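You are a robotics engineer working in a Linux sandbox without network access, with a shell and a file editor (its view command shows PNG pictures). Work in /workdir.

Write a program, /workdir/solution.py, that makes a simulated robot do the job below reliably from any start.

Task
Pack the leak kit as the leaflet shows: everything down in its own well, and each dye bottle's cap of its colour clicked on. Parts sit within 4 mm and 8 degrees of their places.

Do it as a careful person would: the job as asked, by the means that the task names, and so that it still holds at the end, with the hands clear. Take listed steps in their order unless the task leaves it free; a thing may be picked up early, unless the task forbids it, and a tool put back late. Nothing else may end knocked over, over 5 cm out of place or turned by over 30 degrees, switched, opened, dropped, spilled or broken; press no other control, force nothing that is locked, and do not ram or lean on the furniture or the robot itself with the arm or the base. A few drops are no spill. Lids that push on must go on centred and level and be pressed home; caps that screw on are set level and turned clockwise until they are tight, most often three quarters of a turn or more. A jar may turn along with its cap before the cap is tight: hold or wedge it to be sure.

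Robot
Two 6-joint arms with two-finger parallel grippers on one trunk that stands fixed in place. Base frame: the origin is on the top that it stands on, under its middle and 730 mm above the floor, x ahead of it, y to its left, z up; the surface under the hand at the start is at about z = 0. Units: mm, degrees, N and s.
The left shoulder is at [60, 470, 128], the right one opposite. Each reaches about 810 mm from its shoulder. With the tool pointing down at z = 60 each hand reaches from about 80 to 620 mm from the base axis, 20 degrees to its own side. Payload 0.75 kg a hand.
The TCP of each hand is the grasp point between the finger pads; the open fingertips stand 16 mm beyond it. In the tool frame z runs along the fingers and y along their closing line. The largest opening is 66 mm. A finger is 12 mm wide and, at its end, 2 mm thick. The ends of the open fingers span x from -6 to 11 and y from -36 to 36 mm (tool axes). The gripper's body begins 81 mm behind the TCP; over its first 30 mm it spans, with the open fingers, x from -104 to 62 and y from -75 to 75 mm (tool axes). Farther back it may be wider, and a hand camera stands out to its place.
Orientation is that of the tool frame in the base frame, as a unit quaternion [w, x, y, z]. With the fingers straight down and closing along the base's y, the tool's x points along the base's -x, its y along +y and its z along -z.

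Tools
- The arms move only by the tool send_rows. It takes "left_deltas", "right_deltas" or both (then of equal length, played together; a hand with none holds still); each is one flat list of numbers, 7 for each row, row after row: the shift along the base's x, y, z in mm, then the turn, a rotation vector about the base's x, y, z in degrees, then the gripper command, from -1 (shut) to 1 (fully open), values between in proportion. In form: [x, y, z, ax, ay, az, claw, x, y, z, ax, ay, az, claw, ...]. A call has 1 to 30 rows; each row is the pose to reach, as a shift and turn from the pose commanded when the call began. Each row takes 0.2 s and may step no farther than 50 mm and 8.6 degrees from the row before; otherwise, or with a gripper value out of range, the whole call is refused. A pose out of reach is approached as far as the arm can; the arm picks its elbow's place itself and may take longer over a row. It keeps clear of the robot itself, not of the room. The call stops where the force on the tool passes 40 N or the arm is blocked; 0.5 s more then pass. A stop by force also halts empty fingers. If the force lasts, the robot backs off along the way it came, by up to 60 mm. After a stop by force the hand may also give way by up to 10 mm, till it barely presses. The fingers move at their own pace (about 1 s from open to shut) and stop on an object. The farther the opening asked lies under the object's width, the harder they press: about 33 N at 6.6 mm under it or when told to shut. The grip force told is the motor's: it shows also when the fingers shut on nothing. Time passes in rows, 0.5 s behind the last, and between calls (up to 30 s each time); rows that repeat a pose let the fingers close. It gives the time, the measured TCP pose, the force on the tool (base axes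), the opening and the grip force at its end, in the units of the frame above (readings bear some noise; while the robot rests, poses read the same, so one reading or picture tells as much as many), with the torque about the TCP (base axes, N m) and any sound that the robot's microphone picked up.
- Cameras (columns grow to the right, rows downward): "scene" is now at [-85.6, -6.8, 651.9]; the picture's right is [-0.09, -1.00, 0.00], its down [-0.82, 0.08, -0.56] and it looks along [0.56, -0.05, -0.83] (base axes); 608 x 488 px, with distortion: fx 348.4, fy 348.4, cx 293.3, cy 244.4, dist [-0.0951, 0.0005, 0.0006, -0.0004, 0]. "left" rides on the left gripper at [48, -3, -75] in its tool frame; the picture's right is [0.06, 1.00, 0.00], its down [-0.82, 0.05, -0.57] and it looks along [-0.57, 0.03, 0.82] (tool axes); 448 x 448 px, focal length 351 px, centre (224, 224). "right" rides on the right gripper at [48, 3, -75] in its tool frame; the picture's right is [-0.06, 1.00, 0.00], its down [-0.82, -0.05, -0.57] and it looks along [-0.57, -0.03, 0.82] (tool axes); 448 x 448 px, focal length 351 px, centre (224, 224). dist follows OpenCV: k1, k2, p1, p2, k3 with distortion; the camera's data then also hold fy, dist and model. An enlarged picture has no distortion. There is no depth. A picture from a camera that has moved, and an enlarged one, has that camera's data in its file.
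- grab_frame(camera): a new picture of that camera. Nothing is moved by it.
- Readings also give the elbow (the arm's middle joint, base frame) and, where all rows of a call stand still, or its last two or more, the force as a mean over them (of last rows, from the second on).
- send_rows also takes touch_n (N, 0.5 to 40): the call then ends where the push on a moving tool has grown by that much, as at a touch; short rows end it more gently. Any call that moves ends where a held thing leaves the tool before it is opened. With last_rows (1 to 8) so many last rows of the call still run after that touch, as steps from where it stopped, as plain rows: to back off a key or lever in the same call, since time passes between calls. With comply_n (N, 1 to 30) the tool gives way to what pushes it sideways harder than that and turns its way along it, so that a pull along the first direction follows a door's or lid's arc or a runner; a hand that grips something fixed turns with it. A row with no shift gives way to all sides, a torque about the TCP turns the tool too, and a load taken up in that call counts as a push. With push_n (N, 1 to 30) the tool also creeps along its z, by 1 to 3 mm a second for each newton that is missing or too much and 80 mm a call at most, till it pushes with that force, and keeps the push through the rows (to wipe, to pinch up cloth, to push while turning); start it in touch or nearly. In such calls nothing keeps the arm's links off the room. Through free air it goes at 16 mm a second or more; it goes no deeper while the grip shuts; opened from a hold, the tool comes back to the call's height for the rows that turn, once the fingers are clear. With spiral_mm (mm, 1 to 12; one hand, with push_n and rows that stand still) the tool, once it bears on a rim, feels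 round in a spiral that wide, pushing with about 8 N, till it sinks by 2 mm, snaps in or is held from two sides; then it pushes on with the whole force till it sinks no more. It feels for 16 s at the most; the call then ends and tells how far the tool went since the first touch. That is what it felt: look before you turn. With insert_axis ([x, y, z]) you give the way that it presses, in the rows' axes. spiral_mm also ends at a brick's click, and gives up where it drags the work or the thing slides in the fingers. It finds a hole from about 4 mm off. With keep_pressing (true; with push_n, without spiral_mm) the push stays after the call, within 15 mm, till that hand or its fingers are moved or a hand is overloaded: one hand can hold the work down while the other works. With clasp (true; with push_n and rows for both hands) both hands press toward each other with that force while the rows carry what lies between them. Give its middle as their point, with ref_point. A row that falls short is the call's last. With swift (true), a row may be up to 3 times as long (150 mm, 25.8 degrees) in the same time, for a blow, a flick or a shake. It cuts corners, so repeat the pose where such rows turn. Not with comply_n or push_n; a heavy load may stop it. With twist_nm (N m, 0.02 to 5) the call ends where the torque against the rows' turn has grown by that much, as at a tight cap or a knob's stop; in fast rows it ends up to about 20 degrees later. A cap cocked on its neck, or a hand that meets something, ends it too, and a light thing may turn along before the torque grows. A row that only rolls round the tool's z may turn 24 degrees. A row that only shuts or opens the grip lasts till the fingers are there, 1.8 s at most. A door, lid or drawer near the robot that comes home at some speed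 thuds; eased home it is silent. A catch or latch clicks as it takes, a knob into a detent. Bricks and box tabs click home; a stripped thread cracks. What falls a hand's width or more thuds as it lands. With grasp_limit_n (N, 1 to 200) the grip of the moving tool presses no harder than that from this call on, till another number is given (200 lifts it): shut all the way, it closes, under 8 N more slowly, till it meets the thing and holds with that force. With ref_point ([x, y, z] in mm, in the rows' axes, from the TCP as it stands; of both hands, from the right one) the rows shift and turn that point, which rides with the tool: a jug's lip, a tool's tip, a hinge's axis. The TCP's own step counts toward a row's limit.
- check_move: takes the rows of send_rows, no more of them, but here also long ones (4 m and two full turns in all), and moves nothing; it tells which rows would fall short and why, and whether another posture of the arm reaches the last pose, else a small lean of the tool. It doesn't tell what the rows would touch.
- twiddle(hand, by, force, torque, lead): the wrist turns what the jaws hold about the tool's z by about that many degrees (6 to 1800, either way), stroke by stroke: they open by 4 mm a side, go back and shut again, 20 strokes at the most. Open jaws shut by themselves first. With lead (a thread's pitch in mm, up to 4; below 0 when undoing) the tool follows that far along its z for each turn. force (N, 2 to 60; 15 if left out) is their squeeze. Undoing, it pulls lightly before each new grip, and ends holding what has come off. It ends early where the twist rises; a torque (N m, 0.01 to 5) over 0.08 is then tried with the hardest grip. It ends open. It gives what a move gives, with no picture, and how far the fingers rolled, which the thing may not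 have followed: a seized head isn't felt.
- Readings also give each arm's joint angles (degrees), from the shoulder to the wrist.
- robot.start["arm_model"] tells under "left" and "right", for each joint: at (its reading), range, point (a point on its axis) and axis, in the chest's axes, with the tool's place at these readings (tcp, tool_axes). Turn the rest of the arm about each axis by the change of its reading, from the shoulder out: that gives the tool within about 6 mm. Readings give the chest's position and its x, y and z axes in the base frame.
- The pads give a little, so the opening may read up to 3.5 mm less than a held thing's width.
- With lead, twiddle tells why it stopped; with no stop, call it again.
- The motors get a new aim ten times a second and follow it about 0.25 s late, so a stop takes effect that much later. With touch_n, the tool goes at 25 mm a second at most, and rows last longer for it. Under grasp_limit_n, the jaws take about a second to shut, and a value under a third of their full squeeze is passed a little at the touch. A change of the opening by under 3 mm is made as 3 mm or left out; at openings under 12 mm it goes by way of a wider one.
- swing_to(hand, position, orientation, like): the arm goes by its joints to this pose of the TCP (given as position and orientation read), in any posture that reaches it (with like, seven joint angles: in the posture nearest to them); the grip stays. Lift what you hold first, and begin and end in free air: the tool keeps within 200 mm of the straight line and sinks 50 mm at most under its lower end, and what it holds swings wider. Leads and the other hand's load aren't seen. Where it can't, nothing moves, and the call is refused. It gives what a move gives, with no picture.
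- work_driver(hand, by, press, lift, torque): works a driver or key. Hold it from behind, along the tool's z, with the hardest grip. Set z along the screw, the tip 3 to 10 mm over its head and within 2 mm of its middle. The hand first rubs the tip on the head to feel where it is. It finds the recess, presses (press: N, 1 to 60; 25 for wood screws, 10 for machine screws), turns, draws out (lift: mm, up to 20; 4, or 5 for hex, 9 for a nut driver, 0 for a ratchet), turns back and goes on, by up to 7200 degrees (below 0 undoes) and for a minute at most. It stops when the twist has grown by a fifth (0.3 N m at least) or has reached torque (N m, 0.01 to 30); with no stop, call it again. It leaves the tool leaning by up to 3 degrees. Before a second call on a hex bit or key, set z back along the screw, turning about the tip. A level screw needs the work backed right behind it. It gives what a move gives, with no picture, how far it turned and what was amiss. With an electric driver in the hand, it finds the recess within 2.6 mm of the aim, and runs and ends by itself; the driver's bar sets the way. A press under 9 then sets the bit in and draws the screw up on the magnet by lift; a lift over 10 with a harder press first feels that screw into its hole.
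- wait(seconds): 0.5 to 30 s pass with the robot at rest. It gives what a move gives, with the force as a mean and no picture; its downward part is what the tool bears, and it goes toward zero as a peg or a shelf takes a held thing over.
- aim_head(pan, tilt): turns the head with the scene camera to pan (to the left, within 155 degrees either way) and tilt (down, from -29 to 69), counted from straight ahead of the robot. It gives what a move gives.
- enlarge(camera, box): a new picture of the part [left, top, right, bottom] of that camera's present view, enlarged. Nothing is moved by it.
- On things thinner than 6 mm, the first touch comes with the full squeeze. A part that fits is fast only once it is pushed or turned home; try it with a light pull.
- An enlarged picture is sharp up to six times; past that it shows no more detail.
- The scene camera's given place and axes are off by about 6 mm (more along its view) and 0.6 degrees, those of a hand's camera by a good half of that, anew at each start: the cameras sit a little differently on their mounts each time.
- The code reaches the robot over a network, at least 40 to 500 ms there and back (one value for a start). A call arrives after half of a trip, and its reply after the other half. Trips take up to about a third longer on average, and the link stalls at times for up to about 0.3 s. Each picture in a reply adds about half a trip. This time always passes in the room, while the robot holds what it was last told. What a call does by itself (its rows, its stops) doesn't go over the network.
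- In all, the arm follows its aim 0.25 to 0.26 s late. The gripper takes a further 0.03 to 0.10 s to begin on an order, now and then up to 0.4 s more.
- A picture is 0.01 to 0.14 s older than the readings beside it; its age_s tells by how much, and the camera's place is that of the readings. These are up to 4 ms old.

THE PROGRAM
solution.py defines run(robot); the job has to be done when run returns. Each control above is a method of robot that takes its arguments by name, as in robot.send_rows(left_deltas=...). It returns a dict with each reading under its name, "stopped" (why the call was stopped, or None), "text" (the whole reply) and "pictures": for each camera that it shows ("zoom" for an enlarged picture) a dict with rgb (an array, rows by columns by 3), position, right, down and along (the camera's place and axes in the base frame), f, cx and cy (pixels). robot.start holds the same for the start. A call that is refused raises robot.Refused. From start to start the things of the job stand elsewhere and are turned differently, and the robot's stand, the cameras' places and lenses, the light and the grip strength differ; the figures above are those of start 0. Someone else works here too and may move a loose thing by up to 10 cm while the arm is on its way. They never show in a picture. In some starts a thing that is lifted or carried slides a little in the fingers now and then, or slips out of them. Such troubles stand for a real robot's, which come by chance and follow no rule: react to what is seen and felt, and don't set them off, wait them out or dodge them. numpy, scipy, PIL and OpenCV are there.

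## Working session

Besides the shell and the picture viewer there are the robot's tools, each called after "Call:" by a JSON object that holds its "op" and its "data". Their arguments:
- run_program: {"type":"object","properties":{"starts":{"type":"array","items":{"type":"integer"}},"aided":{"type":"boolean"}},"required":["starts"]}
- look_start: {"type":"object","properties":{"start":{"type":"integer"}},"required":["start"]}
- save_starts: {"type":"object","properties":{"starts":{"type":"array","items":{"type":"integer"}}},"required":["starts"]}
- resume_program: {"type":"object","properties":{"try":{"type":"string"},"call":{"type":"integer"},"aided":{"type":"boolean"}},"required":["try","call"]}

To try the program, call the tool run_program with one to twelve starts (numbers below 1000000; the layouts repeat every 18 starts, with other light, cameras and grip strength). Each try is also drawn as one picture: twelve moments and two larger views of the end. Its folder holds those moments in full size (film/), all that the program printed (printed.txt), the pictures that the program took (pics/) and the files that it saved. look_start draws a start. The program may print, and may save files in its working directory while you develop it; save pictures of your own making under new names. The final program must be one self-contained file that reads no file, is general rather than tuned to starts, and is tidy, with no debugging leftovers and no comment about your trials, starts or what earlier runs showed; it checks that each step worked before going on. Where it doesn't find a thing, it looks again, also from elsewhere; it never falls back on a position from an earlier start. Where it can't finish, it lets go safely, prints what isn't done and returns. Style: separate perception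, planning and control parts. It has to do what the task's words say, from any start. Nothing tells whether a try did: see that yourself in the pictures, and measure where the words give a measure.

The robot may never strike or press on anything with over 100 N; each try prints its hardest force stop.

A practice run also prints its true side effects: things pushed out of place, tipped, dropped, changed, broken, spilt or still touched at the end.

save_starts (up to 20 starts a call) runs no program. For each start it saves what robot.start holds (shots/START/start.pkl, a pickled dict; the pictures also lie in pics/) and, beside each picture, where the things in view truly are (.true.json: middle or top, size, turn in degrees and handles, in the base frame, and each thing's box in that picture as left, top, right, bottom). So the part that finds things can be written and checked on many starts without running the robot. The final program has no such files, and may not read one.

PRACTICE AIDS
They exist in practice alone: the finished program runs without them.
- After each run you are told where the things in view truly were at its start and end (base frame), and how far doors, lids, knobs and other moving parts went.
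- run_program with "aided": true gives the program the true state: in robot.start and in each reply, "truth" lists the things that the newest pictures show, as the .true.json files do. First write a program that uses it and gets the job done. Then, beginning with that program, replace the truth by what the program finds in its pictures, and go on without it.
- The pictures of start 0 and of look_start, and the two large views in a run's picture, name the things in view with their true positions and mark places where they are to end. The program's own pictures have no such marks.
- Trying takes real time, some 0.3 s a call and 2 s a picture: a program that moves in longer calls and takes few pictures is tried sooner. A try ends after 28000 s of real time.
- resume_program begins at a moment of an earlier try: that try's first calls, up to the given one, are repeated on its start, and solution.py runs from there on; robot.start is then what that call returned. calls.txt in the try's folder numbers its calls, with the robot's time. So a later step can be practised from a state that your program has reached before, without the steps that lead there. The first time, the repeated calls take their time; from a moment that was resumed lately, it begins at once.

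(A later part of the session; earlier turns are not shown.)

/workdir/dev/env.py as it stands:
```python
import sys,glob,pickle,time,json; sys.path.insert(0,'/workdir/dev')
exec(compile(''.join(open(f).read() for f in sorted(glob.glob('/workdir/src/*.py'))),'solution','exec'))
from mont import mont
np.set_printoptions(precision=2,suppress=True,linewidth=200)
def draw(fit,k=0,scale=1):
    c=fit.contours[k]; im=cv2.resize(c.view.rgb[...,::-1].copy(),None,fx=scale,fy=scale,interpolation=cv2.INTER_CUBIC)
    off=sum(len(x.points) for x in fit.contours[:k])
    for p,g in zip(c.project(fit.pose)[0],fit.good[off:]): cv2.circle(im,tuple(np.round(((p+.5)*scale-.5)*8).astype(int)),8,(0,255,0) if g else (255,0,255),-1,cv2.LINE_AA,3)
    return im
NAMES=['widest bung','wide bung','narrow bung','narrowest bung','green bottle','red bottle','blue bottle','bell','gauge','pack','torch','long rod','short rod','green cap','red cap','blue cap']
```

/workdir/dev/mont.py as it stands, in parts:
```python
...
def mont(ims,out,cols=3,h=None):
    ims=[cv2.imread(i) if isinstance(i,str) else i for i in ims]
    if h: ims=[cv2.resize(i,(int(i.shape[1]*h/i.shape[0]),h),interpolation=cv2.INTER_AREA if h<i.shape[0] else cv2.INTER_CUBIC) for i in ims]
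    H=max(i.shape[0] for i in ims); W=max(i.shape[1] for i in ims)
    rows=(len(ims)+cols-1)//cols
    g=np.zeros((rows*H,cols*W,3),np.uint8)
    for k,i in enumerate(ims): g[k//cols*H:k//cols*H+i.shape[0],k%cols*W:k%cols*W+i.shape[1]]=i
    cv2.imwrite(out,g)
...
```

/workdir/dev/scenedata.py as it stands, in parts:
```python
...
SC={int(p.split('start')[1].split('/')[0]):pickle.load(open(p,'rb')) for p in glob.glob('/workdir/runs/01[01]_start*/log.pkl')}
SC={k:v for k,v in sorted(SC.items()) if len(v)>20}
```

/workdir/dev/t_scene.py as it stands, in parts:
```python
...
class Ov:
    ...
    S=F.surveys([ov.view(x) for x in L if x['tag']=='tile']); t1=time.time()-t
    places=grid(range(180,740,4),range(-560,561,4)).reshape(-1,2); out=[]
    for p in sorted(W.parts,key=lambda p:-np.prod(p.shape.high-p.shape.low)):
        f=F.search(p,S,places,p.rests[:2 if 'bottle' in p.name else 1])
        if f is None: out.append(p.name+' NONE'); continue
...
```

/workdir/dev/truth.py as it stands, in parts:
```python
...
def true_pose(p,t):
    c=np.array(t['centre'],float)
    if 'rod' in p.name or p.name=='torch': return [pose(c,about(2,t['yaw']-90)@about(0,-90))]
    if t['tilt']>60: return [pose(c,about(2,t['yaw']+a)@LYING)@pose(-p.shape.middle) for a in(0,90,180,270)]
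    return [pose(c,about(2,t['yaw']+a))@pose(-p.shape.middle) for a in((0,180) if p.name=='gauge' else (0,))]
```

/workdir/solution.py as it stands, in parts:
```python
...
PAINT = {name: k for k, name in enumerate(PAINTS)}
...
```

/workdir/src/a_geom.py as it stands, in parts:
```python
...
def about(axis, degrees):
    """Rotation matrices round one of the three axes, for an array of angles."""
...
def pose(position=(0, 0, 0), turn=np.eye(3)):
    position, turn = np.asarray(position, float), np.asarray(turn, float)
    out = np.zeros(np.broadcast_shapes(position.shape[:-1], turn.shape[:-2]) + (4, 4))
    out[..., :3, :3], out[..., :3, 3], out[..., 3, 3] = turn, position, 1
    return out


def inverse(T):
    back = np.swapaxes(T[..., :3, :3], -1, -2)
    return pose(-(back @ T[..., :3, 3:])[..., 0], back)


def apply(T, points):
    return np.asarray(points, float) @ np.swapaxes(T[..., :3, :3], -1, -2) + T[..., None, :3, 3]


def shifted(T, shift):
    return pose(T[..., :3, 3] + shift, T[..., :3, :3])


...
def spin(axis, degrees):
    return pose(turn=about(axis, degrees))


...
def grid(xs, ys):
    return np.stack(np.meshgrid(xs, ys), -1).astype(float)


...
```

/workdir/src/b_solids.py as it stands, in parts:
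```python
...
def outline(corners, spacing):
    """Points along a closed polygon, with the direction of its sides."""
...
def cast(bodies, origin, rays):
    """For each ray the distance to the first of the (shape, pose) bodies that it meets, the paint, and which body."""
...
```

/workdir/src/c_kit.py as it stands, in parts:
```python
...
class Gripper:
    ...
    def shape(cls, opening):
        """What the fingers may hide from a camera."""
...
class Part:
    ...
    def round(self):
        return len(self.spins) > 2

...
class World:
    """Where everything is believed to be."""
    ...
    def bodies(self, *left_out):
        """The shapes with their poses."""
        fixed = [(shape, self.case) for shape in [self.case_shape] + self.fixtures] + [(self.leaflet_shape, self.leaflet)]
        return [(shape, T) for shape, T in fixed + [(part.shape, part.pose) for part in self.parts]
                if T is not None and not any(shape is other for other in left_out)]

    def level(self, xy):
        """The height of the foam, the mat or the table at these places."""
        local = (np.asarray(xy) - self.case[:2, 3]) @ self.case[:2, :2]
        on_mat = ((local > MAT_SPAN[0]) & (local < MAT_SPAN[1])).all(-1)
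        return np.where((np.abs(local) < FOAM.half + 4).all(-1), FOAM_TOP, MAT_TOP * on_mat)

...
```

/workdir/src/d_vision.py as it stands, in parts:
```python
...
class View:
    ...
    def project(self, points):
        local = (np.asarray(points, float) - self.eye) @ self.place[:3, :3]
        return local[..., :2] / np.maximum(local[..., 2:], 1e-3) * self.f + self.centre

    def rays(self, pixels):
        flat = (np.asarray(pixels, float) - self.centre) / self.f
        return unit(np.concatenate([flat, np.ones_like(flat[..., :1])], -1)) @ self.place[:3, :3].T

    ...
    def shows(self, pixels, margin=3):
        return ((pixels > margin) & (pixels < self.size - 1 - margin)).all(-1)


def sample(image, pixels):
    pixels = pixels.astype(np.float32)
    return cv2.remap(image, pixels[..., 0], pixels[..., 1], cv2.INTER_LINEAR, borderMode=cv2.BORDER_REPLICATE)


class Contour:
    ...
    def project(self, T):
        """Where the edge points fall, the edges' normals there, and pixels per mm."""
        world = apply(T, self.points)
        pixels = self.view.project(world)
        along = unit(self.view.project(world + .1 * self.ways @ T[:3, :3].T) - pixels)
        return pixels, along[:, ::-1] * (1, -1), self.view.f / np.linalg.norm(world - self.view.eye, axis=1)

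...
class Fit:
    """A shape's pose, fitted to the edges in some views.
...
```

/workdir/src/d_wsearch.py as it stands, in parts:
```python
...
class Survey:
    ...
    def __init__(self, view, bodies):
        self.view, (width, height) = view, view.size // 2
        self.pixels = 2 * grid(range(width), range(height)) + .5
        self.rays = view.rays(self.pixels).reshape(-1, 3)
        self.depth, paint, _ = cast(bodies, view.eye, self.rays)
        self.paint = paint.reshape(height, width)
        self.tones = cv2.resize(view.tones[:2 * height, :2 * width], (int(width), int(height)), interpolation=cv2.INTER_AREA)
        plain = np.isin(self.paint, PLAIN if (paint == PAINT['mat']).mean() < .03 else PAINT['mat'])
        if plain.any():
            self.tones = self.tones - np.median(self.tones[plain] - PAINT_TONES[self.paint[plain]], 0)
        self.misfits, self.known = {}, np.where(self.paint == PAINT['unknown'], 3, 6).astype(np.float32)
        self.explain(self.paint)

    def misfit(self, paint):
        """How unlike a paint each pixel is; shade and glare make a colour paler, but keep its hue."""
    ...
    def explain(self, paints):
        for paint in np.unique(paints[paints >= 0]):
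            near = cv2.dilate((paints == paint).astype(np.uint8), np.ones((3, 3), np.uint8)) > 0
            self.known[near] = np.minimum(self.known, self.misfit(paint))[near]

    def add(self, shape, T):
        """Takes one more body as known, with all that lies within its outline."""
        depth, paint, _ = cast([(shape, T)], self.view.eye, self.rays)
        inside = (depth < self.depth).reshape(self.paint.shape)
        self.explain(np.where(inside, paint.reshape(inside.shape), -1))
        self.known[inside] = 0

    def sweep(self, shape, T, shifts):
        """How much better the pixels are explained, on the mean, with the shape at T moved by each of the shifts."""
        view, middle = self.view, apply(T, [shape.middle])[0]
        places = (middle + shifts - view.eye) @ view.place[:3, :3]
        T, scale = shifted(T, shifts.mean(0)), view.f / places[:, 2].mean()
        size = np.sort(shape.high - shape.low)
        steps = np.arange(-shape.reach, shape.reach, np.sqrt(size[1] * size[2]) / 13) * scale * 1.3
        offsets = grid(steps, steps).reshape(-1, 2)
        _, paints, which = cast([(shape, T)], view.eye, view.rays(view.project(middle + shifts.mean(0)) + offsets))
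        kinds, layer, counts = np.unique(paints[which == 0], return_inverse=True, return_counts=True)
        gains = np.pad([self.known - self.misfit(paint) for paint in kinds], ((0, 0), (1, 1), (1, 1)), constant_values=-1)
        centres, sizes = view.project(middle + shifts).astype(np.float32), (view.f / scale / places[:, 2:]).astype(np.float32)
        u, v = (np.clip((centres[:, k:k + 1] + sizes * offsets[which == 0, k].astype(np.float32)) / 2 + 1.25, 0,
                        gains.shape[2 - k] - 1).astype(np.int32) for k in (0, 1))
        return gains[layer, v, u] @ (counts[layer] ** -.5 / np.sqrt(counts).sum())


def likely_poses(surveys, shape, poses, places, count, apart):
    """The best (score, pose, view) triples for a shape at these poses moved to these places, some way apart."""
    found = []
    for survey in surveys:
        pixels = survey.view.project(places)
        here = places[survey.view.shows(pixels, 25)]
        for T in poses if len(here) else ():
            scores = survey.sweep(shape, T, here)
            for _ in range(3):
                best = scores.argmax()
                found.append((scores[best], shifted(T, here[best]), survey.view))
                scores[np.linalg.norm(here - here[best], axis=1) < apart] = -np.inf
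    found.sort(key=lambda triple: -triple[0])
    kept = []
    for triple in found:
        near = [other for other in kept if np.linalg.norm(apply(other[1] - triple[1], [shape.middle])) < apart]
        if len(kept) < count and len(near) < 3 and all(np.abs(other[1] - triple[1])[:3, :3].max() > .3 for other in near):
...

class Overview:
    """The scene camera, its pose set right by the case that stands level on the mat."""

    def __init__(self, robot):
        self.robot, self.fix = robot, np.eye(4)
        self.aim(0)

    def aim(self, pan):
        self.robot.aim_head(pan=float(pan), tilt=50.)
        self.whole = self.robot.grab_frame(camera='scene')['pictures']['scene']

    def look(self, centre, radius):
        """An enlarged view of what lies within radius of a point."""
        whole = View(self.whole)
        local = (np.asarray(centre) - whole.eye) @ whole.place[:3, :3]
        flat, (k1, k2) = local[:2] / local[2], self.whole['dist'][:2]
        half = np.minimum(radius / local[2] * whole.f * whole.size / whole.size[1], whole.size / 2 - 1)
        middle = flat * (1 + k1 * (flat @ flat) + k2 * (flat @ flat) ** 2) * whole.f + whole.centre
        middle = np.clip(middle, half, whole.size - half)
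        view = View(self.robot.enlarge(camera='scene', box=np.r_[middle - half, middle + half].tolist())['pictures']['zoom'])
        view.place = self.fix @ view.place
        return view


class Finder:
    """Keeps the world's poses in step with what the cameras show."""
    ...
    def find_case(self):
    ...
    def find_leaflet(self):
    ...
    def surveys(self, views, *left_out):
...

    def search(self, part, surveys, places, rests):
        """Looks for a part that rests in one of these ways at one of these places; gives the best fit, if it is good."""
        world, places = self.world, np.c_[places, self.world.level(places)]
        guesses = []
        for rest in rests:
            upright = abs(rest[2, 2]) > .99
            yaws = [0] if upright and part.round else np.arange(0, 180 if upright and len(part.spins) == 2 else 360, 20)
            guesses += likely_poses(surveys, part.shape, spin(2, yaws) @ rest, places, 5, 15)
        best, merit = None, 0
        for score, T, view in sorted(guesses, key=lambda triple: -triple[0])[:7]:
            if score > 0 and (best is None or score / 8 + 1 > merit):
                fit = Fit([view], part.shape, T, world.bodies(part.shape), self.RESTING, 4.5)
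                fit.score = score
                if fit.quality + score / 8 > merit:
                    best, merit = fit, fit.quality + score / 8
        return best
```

View /workdir/start0/pics/000_scene.png

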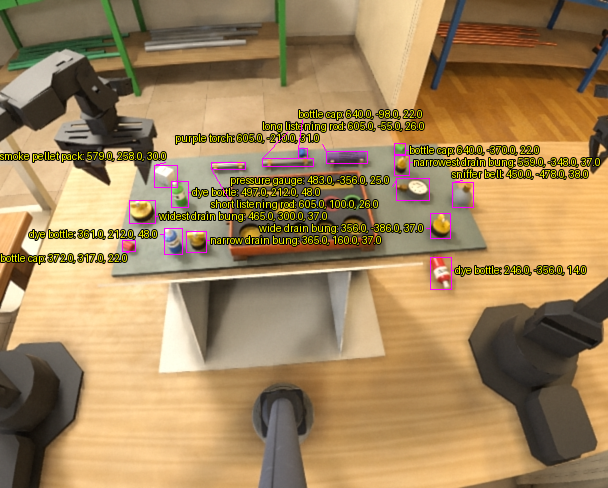

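```bash
cd /workdir; cat dev/p4.py dev/scenedata.py dev/truth.py dev/fake.py dev/mont.py; python3 -c "
import json
d=json.load(open('shots/0/pics/000_scene.true.json')) if __import__('os').path.exists('shots/0/pics/000_scene.true.json') else None
print(str(d)[:1500])"; ls shots/0 shots/0/pics
```

```text
import signal,pickle
def _bark(*a): raise SystemExit('watchdog')
DOWN=np.diag([-1.,1,-1])
def run(robot):
    signal.signal(signal.SIGALRM,_bark); signal.alarm(400)
    log=[]
    try:
        for h in('left','right'):
            a=Arm(robot,h); a.anchor(); q=a.kin.solve(pose([300,a.kin.side*600,240],about(2,a.kin.side*28)@DOWN))[0]
            mid=a.joints(); mid[0]=(mid[0]+q[0])/2; a.follow([mid,q],speed=230)
        r=robot.aim_head(pan=0,tilt=50); log.append(dict(tag='aim',keys=list(r['pictures'])))
        r=robot.grab_frame(camera='scene'); p=r['pictures']['scene']; log.append(dict(tag='whole',pic=p,truth=r['truth']))
        A=np.array([p['right'],p['down'],p['along']])
        def shot(c,rad,tag):
            l=(np.array(c)-p['position'])@A.T; u=l[:2]/l[2]; r2=u@u; u=u*(1+p['dist'][0]*r2+p['dist'][1]*r2**2)*p['f']+[p['cx'],p['cy']]
            h=min(240,rad/l[2]*p['f']); u=np.clip(u,h,np.array([608,488])-h)
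            r=robot.enlarge(camera='scene',box=[float(x) for x in np.r_[u-h,u+h]]); log.append(dict(tag=tag,c=c,pic=r['pictures']['zoom']))
        shot([460,0,42],330,'case'); shot([200,0,80],420,'leaflet')
        for x in(300,600):
            for y in(-450,-150,150,450): shot([x,y,30],210,'tile')
        for t in r['truth']:
            if 'leaf' not in t['name']: shot(t['centre'],95,'thing'); log[-1]['thing']=t
        print(log[0],log[2]['pic']['rgb'].shape,{k:v for k,v in log[4]['pic'].items() if k!='rgb'})
    finally: pickle.dump(log,open('log.pkl','wb'))
import pickle,glob
SC={int(p.split('start')[1].split('/')[0]):pickle.load(open(p,'rb')) for p in glob.glob('/workdir/runs/01[01]_start*/log.pkl')}
SC={k:v for k,v in sorted(SC.items()) if len(v)>20}
from env import *
def true_pose(p,t):
    c=np.array(t['centre'],float)
    if 'rod' in p.name or p.name=='torch': return [pose(c,about(2,t['yaw']-90)@about(0,-90))]
    if t['tilt']>60: return [pose(c,about(2,t['yaw']+a)@LYING)@pose(-p.shape.middle) for a in(0,90,180,270)]
    return [pose(c,about(2,t['yaw']+a))@pose(-p.shape.middle) for a in((0,180) if p.name=='gauge' else (0,))]
"""dry run: a robot that follows perfectly, to catch hangs and exceptions before a real run"""
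import sys,runpy,pickle,os; sys.path.insert(0,'/workdir/dev')
from base import *
import json
class Fake:
    class Refused(Exception): pass
    def __init__(s,k):
        s.start=pickle.load(open(f'/workdir/shots/{k}/start.pkl','rb')); s.start['truth']=json.load(open(f'/workdir/shots/{k}/pics/000_scene.true.json'))['things']; s.r=dict(s.start); s.n=0
    def _set(s,h,p,R):
        q=ik(h,p,R,np.delete(np.array(s.r[h+'_joint angles']),2))
        if q is None: print('FAKE: unreachable',h,p); return
        s.r=dict(s.r); s.r[h+'_position']=list(p); s.r[h+'_orientation']=R2q(R); s.r[h+'_joint angles']=list(np.insert(q,2,0))
    def send_rows(s,**k):
        s.n+=1
        for h in SIDE:
            if h+'_deltas' in k:
                D=np.reshape(k[h+'_deltas'],(-1,7)); p,R=np.array(s.r[h+'_position']),q2R(s.r[h+'_orientation'])
                for row in D: s._set(h,p+row[:3],rv(row[3:6])@R)
        return s.r
    def swing_to(s,hand,position,orientation,like=None): s._set(hand,np.array(position),q2R(orientation)); return s.r
    def wait(s,seconds): return s.r
    def aim_head(s,pan,tilt): return s.r
    def grab_frame(s,camera): s.n+=1; return s.r
    def enlarge(s,camera,box): s.n+=1; return dict(s.r,pictures={'zoom':s.r['pictures'][camera]})
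os.chdir('/workdir/tmp'); f=Fake(int(sys.argv[1])); runpy.run_path('/workdir/solution.py')['run'](f); print('calls',f.n)
import sys,cv2,numpy as np
def mont(ims,out,cols=3,h=None):
    ims=[cv2.imread(i) if isinstance(i,str) else i for i in ims]
    if h: ims=[cv2.resize(i,(int(i.shape[1]*h/i.shape[0]),h),interpolation=cv2.INTER_AREA if h<i.shape[0] else cv2.INTER_CUBIC) for i in ims]
    H=max(i.shape[0] for i in ims); W=max(i.shape[1] for i in ims)
    rows=(len(ims)+cols-1)//cols
    g=np.zeros((rows*H,cols*W,3),np.uint8)
    for k,i in enumerate(ims): g[k//cols*H:k//cols*H+i.shape[0],k%cols*W:k%cols*W+i.shape[1]]=i
    cv2.imwrite(out,g)
if __name__=='__main__':
    mont(sys.argv[4:],sys.argv[1],int(sys.argv[2]),int(sys.argv[3]))
{'time_s': 0.0, 'things': [{'name': 'widest drain bung', 'centre': [465.0, 300.0, 37.0], 'size': [52.0, 52.0, 50.0], 'yaw': 90.0, 'tilt': 0, 'foot_top_z': [12.0, 62.0], 'box': [129, 200, 155, 223]}, {'name': 'wide drain bung', 'centre': [356.0, -386.0, 37.0], 'size': [42.0, 42.0, 50.0], 'yaw': 14.0, 'tilt': 0, 'foot_top_z': [12.0, 62.0], 'box': [430, 213, 450, 238]}, {'name': 'narrow drain bung', 'centre': [365.0, 160.0, 37.0], 'size': [38.0, 34.0, 50.0], 'yaw': 90.0, 'tilt': 0, 'foot_top_z': [12.0, 62.0], 'box': [186, 231, 206, 252]}, {'name': 'narrowest drain bung', 'centre': [559.0, -348.0, 37.0], 'size': [31.0, 27.0, 50.0], 'yaw': -61.0, 'tilt': 0, 'foot_top_z': [12.0, 62.0], 'box': [394, 155, 409, 175]}, {'name': 'dye bottle', 'centre': [497.0, 212.0, 48.0], 'size': [28.0, 28.0, 72.0], 'yaw': 125.0, 'tilt': 0, 'foot_top_z': [12.0, 84.0], 'box': [171, 181, 188, 207]}, {'name': 'dye bottle', 'centre': [246.0, -356.0, 14.0], 'size': [28.0, 28.0, 72.0], 'yaw': -87.0, 'tilt': 90, 'foot_top_z': [-3.0, 30.0], 'box': [430, 257, 451, 289]}, {'name':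 'dye bottle', 'centre': [361.0, 212.0, 48.0], 'size': [28.0, 28.0, 72.0], 'yaw': 21.0, 'tilt': 0, 'foot_top_z': [12.0, 84.0], 'box': [164, 228, 182, 254]}, {'name': 'sniffer bell', 'centre': [450.0, -478.0, 38.0], 'size': [46.0, 46.0, 52.0], 'yaw': 150.0, 'tilt': 0, 'foot_top_z': [12.0, 64.0], 'box': [452, 182, 473, 207]}, {'name': 'pressure gauge', 'centre': [483.0, -356.0, 25.0], 'size': [76.0, 50.0, 25.0], 'yaw': 70.0, 'tilt': 0, '
shots/0:
pics
start.pkl

shots/0/pics:
000_left.json
000_left.png
000_left.true.json
000_right.json
000_right.png
000_right.true.json
000_scene.json
000_scene.png
000_scene.true.json
```

```bash
cd /workdir/dev; cat > /tmp/v.py <<'E'
from env import *
from scenedata import SC
L=SC[9]
mont([x['pic']['rgb'][...,::-1] for x in L if x['tag'] in('tile',)],'/workdir/tmp/m.png',4,330)
for k,L in SC.items():
    print(k,[(t['centre'][:2]) for t in L[1]['truth']][:0],len(L[1]['truth']))
import json
allp=[]
for k in range(18):
    T=json.load(open(f'/workdir/shots/{k}/pics/000_scene.true.json'))['things']
    rod=[t for t in T if 'long' in t['name']][0]['centre']; C=np.array([rod[0]-172,rod[1]-15])
    P=np.array([t['centre'] for t in T if 'leaf' not in t['name']]); allp+=list(P)
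    print(k,C,len(T),P.min(0),P.max(0),(P[:,:2]-C).min(0),(P[:,:2]-C).max(0))
E
PYTHONPATH=. python3 /tmp/v.py
```

```text
Traceback (most recent call last):
  File "/tmp/v.py", line 1, in <module>
    from env import *
  File "/workdir/dev/env.py", line 2, in <module>
    exec(compile(''.join(open(f).read() for f in sorted(glob.glob('/workdir/src/*.py'))),'solution','exec'))
    ~~~~^^^^^^^^^^^^^^^^^^^^^^^^^^^^^^^^^^^^^^^^^^^^^^^^^^^^^^^^^^^^^^^^^^^^^^^^^^^^^^^^^^^^^^^^^^^^^^^^^^^^
  File "solution", line 1, in <module>
    import sys,glob,pickle,time,json; sys.path.insert(0,'/workdir/dev')
    ^^^^^^^^^^
ModuleNotFoundError: No module named 'cv2'
```

View /workdir/tmp/m.png

```text
The path /workdir/tmp/m.png does not exist. Please provide a valid path.
```

```bash
cd /workdir/dev; echo $PYTHONPATH; cp /tmp/v.py v.py; python3 v.py
```

```text
2 [] 16
4 [] 16
7 [] 16
8 [] 16
9 [] 16
13 [] 16
14 [] 16
0 [433. -70.] 16 [ 246. -478.   14.] [640. 317.  48.] [-187. -408.] [207. 387.]
1 [433. -70.] 16 [ 283. -449.   22.] [656. 326.  48.] [-150. -379.] [223. 396.]
2 [433. -20.] 16 [ 283. -405.   22.] [659. 325.  48.] [-150. -385.] [226. 345.]
3 [483.  80.] 16 [ 316. -328.   22.] [672. 398.  48.] [-167. -408.] [189. 318.]
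4 [483. -70.] 16 [ 307. -474.   14.] [712. 331.  48.] [-176. -404.] [229. 401.]
5 [483. -20.] 16 [ 329. -432.   22.] [703. 382.  48.] [-154. -412.] [220. 402.]
6 [433.  30.] 16 [ 278. -368.   22.] [645. 399.  48.] [-155. -398.] [212. 369.]
7 [433.  80.] 16 [ 282. -314.   22.] [650. 471.  48.] [-151. -394.] [217. 391.]
8 [433. -20.] 16 [ 275. -427.   22.] [605. 373.  48.] [-158. -407.] [172. 393.]
9 [433. -70.] 16 [ 257. -475.   14.] [605. 323.  48.] [-176. -405.] [172. 393.]
10 [433. -70.] 16 [ 273. -466.   22.] [655. 319.  48.] [-160. -396.] [222. 389.]
11 [433. -70.] 16 [ 277. -471.   22.] [609. 343.  48.] [-156. -401.] [176. 413.]
12 [433.  30.] 16 [ 269. -381.   22.] [645. 374.  48.] [-164. -411.] [212. 344.]
13 [483. -70.] 16 [ 316. -453.   14.] [699. 312.  48.] [-167. -383.] [216. 382.]
14 [433. -70.] 16 [ 245. -465.   14.] [631. 289.  48.] [-188. -395.] [198. 359.]
15 [433.  30.] 16 [ 312. -382.   22.] [654. 422.  48.] [-121. -412.] [221. 392.]
16 [483. -70.] 16 [ 381. -465.   22.] [676. 321.  48.] [-102. -395.] [193. 391.]
17 [483.  80.] 16 [ 311. -309.   14.] [656. 477.  48.] [-172. -389.] [173. 397.]
```

View /workdir/tmp/m.png

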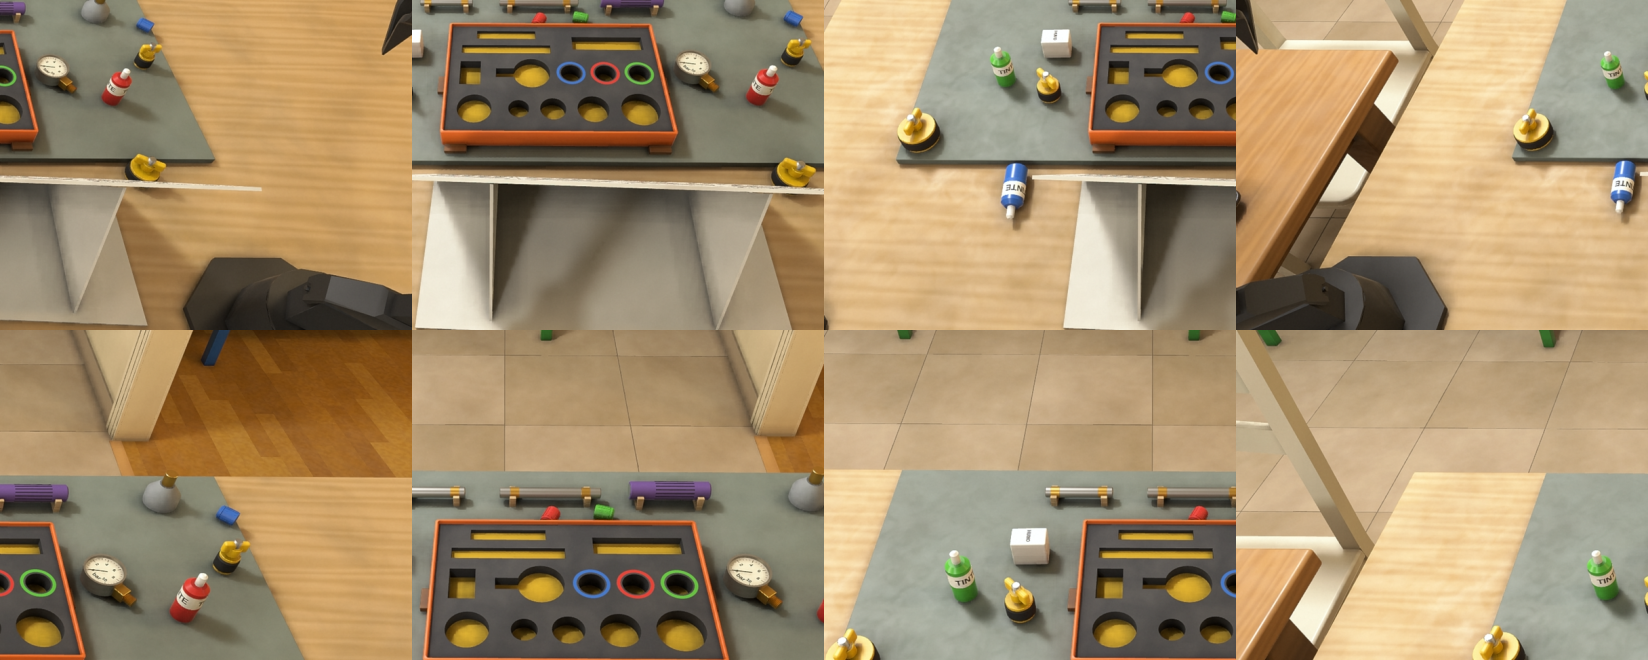

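```bash
cd /workdir; python3 - <<'E'
s=open('src/d_wsearch.py').read()
a=s.index('    def add(self, shape, T):'); b=s.index('class Overview:')
s=s[:a]+'''    def add(self, shape, T):
        """Takes one more body as known, with all that lies within its outline."""
        depth, paint, _ = (a.reshape(self.depth.shape) for a in cast([(shape, T)], self.view.eye, self.rays))
        inside = depth < self.depth
        self.explain(np.where(inside, paint, -1))
        self.known[inside], self.depth[inside] = 0, depth[inside]

    def unexplained(self, points, size):
        """Whether anything that is not yet known shows at these points, or within size of them."""
        pixels = self.view.project(points)
        span = int(size * self.view.f / np.median(np.linalg.norm(points - self.view.eye, axis=1)) / 2) + 1
        doubt = cv2.blur(self.known, (span, span))
        return self.view.shows(pixels, 8) & (sample(doubt, pixels[:, None] / 2)[:, 0] > 1.2)

    def sweep(self, shape, T, shifts):
        """How much better the pixels are explained with the shape at T moved by each of the shifts, less what stays
        unexplained round its outline."""
        view, middles = self.view, apply(T, [shape.middle])[0] + shifts
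        far = ((middles - view.eye) @ view.place[:3, 2:3]).astype(np.float32)
        size = np.sort(shape.high - shape.low)
        steps = np.arange(-1.3 * shape.reach, 1.3 * shape.reach, np.sqrt(size[1] * size[2]) / 11) * 1.2 * view.f / far.mean()
        offsets = grid(steps, steps).reshape(-1, 2).astype(np.float32)
        depth, paints, which = cast([(shape, shifted(T, shifts.mean(0)))], view.eye,
                                    view.rays(view.project(middles.mean(0)) + offsets))
        inside = which == 0
        ring = cv2.dilate(inside.astype(np.uint8).reshape(len(steps), -1), np.ones((3, 3), np.uint8)).ravel() > inside
        centres = view.project(middles).astype(np.float32)

        def cells(mask):
            return tuple(np.clip((centres[:, k:k + 1] + far.mean() / far * offsets[mask, k]) / 2 + .25, 0,
                                 self.known.shape[1 - k] - 1).astype(np.int32) for k in (1, 0))

        kinds, layer, counts = np.unique(paints[inside], return_inverse=True, return_counts=True)
        v, u = cells(inside)
        away = np.linalg.norm(middles - view.eye, axis=1)[:, None] + depth[inside] - np.linalg.norm(middles.mean(0) - view.eye)
        gains = np.array([self.known - self.misfit(paint) for paint in kinds])[layer, v, u] * (self.depth[v, u] > away - 12)
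        return gains @ (counts[layer] ** -.5 / np.sqrt(counts).sum()) - .4 * self.known[cells(ring)].mean(1)


def likely_poses(surveys, shape, poses, places, count, apart):
    """The best (score, pose, view) triples for a shape at these poses moved to these places, some way apart."""
    found, middle = [], places + apply(poses[0], [shape.middle])[0] * Z
    nearest = np.argmin([np.linalg.norm(s.view.project(middle) / s.view.size - .5, axis=1) for s in surveys], 0)
    for k, survey in enumerate(surveys):
        here = places[(nearest == k) & survey.unexplained(middle, shape.reach)]
        for T in poses if len(here) else ():
            scores = survey.sweep(shape, T, here)
            for _ in range(4):
                best = scores.argmax()
                found.append((scores[best], shifted(T, here[best]), survey.view))
                scores[np.linalg.norm(here - here[best], axis=1) < apart] = -np.inf
    found.sort(key=lambda triple: -triple[0])
    kept = []
    for triple in found:
        near = [other for other in kept if np.linalg.norm(apply(other[1] - triple[1], [shape.middle])) < apart]
        if len(kept) < count and len(near) < 3 and all(np.abs(other[1] - triple[1])[:3, :3].max() > .3 for other in near):
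            kept.append(triple)
    return kept


'''+s[b:]
s=s.replace('''        self.depth, paint, _ = cast(bodies, view.eye, self.rays)
        self.paint = paint.reshape(height, width)
''','''        self.depth, self.paint, _ = (a.reshape(height, width) for a in cast(bodies, view.eye, self.rays))
''').replace("PLAIN if (paint == PAINT['mat'])","PLAIN if (self.paint == PAINT['mat'])")
a=s.index('    def search(self, part, surveys, places, rests):')
s=s[:a]+'''    def search(self, part, surveys, places, rests):
        """Looks for a part that rests in one of these ways at one of these places; gives the best fit, if it is good."""
        world, places = self.world, np.c_[places, self.world.level(places)]
        guesses = []
        for rest in rests:
            upright = abs(rest[2, 2]) > .99
            yaws = [0] if upright and part.round else np.arange(0, 180 if upright and len(part.spins) == 2 else 360, 20)
            guesses += likely_poses(surveys, part.shape, spin(2, yaws) @ rest, places, 6, 15)
        best, merit = None, .55
        for score, T, view in sorted(guesses, key=lambda triple: -triple[0])[:9]:
            if score > 0 and score / 8 + .9 > merit:
                fit = Fit([view], part.shape, T, world.bodies(part.shape), self.RESTING, 4.5)
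                fit.score = score
                if fit.quality + score / 8 > merit and fit.quality > .45:
                    best, merit = fit, fit.quality + score / 8
        return best
'''
open('src/d_wsearch.py','w').write(s)
t=open('dev/t_scene.py').read()
t=t.replace("places=grid(range(180,740,4),range(-560,561,4)).reshape(-1,2); out=[]","""places=grid(range(-230,234,4),range(-480,481,4)).reshape(-1,2); places=places[(np.abs(places)>FOAM.half+10).any(1)]; places=apply(W.case,np.c_[places,0*places[:,0]])[:,:2]
    l=apply(inverse(W.leaflet),np.c_[places,0*places[:,0]]); places=places[(np.abs(l[:,:2])>(100,214)).any(1)]; out=[]""")
t=t.replace("        f=F.search(p,S,places,p.rests[:2 if 'bottle' in p.name else 1])","""        if 'rod' in p.name or p.name=='torch':
            T=W.case@pose([172,dict(torch=-140).get(p.name,15 if 'long' in p.name else 170),-30+7+p.shape.high[0]],about(0,-90))
            f=Fit([min((s.view for s in S),key=lambda v:np.linalg.norm(v.project(T[:3,3])-v.centre))],p.shape,T,W.bodies(p.shape),[2,5,1.5,1,1,2],4.5); f.score=0
        else: f=F.search(p,S,places,p.rests[:2 if 'bottle' in p.name else 1])""")
open('dev/t_scene.py','w').write(t)
E
cd dev; timeout 550 python3 t_scene.py
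```

```text
2 True [14.14 -4.14  0.    0.    0.    0.03] 0.6 True [193.45  -9.85   0.5 ] -4.0 0.8
   widest 3 q0.85 s2.3 | bell 2 q0.67 s1.7 | gauge 1 q0.78 s3.6 | wide 1 q0.80 s2.2 | narrow 2 q0.80 s2.2 | torch 0 q0.00 s0.0 | blue b 1 q0.91 s2.2 | red b 1 q0.98 s3.0 | green b 1 q0.95 s1.8 | pack 0 q0.83 s2.1 | narrowest 2 q0.77 s1.1 | long rod 0 q0.00 s0.0 | short rod 0 q0.00 s0.0 | bluec 1 q0.86 s3.6 | redc 1 q0.98 s2.9 | greenc 1 q0.83 s3.2 t 1.4 6.4
4 True [-1.2  -0.62  0.    0.    0.    0.16] 0.5 True [ 198.7  -100.55    0.49] -3.0 0.8
   widest 3 q0.80 s2.6 | bell 1 q0.88 s2.5 | gauge NONE | wide 2 q0.86 s3.0 | narrow 2 q0.81 s2.6 | torch 0 q0.00 s0.0 | blue b 1 q0.91 s2.3 | red b 1 q0.85 s2.5 | green b 1 q0.90 s1.9 | pack 3 q0.72 s3.2 | narrowest 1 q0.68 s2.8 | long rod 0 q0.00 s0.0 | short rod 0 q0.00 s0.0 | bluec 1 q0.94 s3.3 | redc 2 q0.97 s1.4 | greenc 1 q0.83 s3.2 t 1.4 6.2
7 True [-5.16  2.5   0.    0.    0.    0.39] 0.5 True [179.35  87.41   0.62] -1.5 0.7
   widest 3 q0.71 s0.5 | bell 2 q0.93 s2.2 | gauge 2 q0.83 s2.9 | wide 3 q0.53 s2.0 | narrow 2 q0.64 s1.1 | torch 0 q0.00 s0.0 | blue b 1 q0.87 s1.8 | red b 0 q0.98 s2.6 | green b 2 q0.87 s2.4 | pack NONE | narrowest 3 q0.90 s3.0 | long rod 0 q0.00 s0.0 | short rod 1 q0.00 s0.0 | bluec 2 q1.00 s3.4 | redc 1 q0.81 s1.6 | greenc 2 q0.82 s3.3 t 1.2 6.9
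8 True [ 2.75 18.24  0.    0.    0.   -0.05] 0.5 True [188.98 -61.33   0.36] 1.3 0.7
   widest 4 q0.91 s2.6 | bell 2 q0.76 s2.3 | gauge 1 q0.75 s3.5 | wide 1 q0.90 s3.1 | narrow 1 q0.79 s2.0 | torch 0 q0.00 s0.0 | blue b 1 q0.87 s1.0 | red b 1 q0.98 s3.1 | green b 2 q0.95 s2.5 | pack 3 q0.80 s2.3 | narrowest 2 q0.90 s3.0 | long rod 0 q0.00 s0.0 | short rod 0 q0.00 s0.0 | bluec 1 q0.98 s3.6 | redc 1 q1.00 s3.0 | greenc 1 q0.83 s3.7 t 1.1 5.0Traceback (most recent call last):
  File "/workdir/dev/t_scene.py", line 12, in <module>
    print(k,F.find_case(),difference(W.case,C),'%.1f'%(time.time()-t),F.find_leaflet(),W.leaflet[:3,3],heading(W.leaflet[:3,0]).round(1),'%.1f'%(time.time()-t))
                                                                                       ~~~~~~~~~^^^^^^
TypeError: 'NoneType' object is not subscriptable
```

```bash
cd /workdir/dev; cat > v.py <<'E'
from t_scene import *
ims=[]
for k,name in((4,'gauge'),(7,'pack'),(4,'torch'),(4,'long rod')):
    L=SC[k]; W=World(); ov=Ov(L); F=Finder(W,ov); F.find_case(); F.find_leaflet()
    tr=dict(zip(NAMES,L[1]['truth'])); rod=tr['long rod']['centre']; C=pose([rod[0]-172,rod[1]-15,42])
    p=[p for p in W.parts if p.name==name][0]
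    from truth import true_pose
    vs=[ov.view(x) for x in L if x['tag']=='tile']
    for T in true_pose(p,tr[name]):
        T=W.case@inverse(C)@T
        v=min(vs,key=lambda v:np.linalg.norm(v.project(T[:3,3])-v.centre))
        f=Fit([v],p.shape,T,W.bodies(p.shape),F.RESTING,4.5); print(k,name,tr[name]['centre'],f.quality,[len(c.points) for c in f.contours])
        S=F.surveys([v])[0]; print('  score',S.sweep(p.shape,T,np.zeros((1,3))),S.unexplained(apply(T,[p.shape.middle]),p.shape.reach))
        u=v.project(T[:3,3]).astype(int); im=draw(f,0,3) if f.quality else cv2.resize(v.rgb[...,::-1].copy(),None,fx=3,fy=3)
        ims.append(im[max(0,u[1]*3-150):u[1]*3+110,max(0,u[0]*3-170):u[0]*3+170])
mont(ims,'/workdir/tmp/m.png',5)
E
python3 v.py
```

```text
4 gauge [667.0, -471.0, 25.0] 0.0 [7]
  score [-0.36] [False]
4 gauge [667.0, -471.0, 25.0] 0.5757575757575758 [33]
  score [-1.12] [False]
7 pack [492.0, 471.0, 30.0] 0.0 []
  score [-0.03] [False]
4 torch [655.0, -210.0, 31.0] 0.0 []
  score [-2.96] [False]
4 long rod [655.0, -55.0, 26.0] 0.0 []
  score [0.46] [False]
```

View /workdir/tmp/m.png

```text
read_image /workdir/tmp/m.png failed: ret.returncode=1, ret.stderr=b'convert: the picture is 8395x260 pixels; each side may be at most 4096\n'
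```

```bash
cd /workdir/dev; sed -i 's/-v.centre))/-v.size\/2))/' v.py t_scene.py; python3 v.py
```

```text
4 gauge [667.0, -471.0, 25.0] 0.8865248226950354 [282]
  score [1.55] [ True]
4 gauge [667.0, -471.0, 25.0] 0.2230769230769231 [260]
  score [-0.41] [ True]
7 pack [492.0, 471.0, 30.0] 0.7804878048780488 [82]
  score [1.22] [ True]
4 torch [655.0, -210.0, 31.0] 0.7945945945945946 [185]
  score [3.62] [ True]
4 long rod [655.0, -55.0, 26.0] 0.6192468619246861 [239]
  score [1.16] [ True]
```

View /workdir/tmp/m.png

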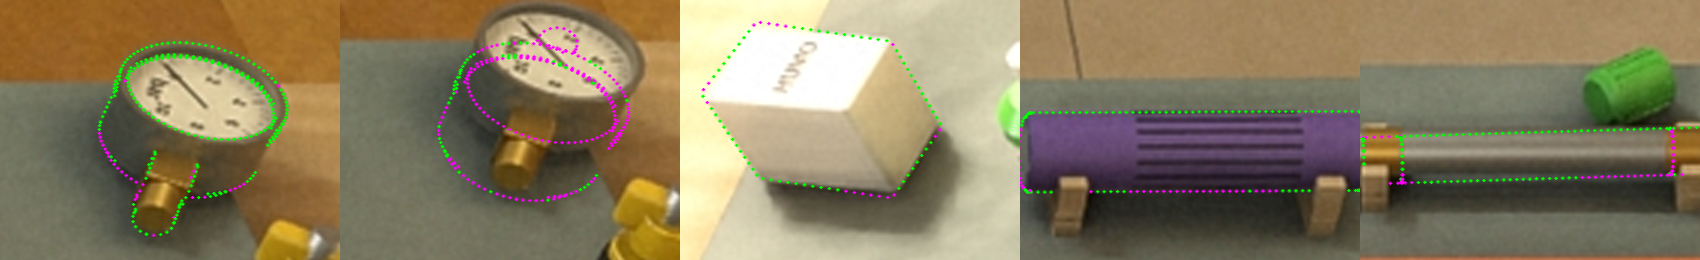

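```bash
cd /workdir/dev; cat > v.py <<'E'
from t_scene import *
from truth import true_pose
for k,name in((4,'gauge'),(7,'pack')):
    L=SC[k]; W=World(); ov=Ov(L); F=Finder(W,ov); F.find_case(); F.find_leaflet()
    tr=dict(zip(NAMES,L[1]['truth'])); rod=tr['long rod']['centre']; C=pose([rod[0]-172,rod[1]-15,42])
    p=[p for p in W.parts if p.name==name][0]
    S=F.surveys([ov.view(x) for x in L if x['tag']=='tile'])
    places=grid(range(-230,234,4),range(-480,481,4)).reshape(-1,2); places=places[(np.abs(places)>FOAM.half+10).any(1)]; places=apply(W.case,np.c_[places,0*places[:,0]])[:,:2]
    l=apply(inverse(W.leaflet),np.c_[places,0*places[:,0]]); places=places[(np.abs(l[:,:2])>(100,214)).any(1)]
    G=likely_poses(S,p.shape,spin(2,np.arange(0,360,20))@p.rests[0],np.c_[places,W.level(places)],30,15)
    print(name,tr[name]['centre'],[(round(float(s),1),tuple(T[:2,3].astype(int).tolist())) for s,T,v in G])
    s=S[7 if k==7 else 4]
    im=[s.view.rgb[::2,::2,::-1],np.repeat((s.known*40).astype(np.uint8)[...,None],3,2)]
    s=S[3 if k==7 else 0]
    im+=[s.view.rgb[::2,::2,::-1],np.repeat((s.known*40).astype(np.uint8)[...,None],3,2)]
    mont(im,f'/workdir/tmp/m{k}.png',4)
mont(['/workdir/tmp/m4.png','/workdir/tmp/m7.png'],'/workdir/tmp/m.png',1)
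E
python3 v.py
```

```text
gauge [667.0, -471.0, 25.0] [(2.7, (634, 313)), (2.7, (626, 309)), (2.6, (634, 313)), (2.2, (634, 305)), (2.2, (634, 309)), (1.9, (638, 313)), (1.6, (676, -474)), (1.6, (634, 313)), (1.5, (618, 309)), (1.5, (642, 313)), (1.4, (618, 301)), (1.4, (630, 309)), (1.3, (638, 313)), (1.3, (564, -346)), (1.3, (618, 309)), (1.3, (560, -354)), (1.2, (618, 309)), (1.0, (660, -466)), (1.0, (646, 313)), (1.0, (650, 313)), (0.8, (676, -478)), (0.8, (654, 317)), (0.8, (572, -390)), (0.8, (618, 309)), (0.8, (692, -490)), (0.8, (659, 105)), (0.8, (655, 101)), (0.7, (659, 93)), (0.7, (664, -466)), (0.7, (676, -478))]
pack [492.0, 471.0, 30.0] [(2.7, (594, 527)), (2.7, (594, 527)), (2.7, (602, 531)), (2.5, (534, 527)), (2.5, (534, 527)), (2.5, (554, 527)), (2.5, (554, 527)), (2.5, (406, 526)), (2.5, (406, 526)), (2.5, (430, 526)), (2.5, (430, 526)), (2.5, (458, 526)), (2.5, (458, 526)), (2.5, (370, 522)), (2.5, (370, 522)), (2.5, (602, 563)), (2.5, (602, 563)), (2.5, (510, 527)), (2.5, (510, 527)), (2.5, (458, 530)), (2.5, (602, 547)), (2.5, (602, 547)), (2.4, (358, 530)), (2.4, (390, 530)), (2.4, (390, 530)), (2.4, (578, 531)), (2.4, (578, 531)), (2.4, (502, 531)), (2.4, (474, 530)), (2.4, (474, 530))]
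```

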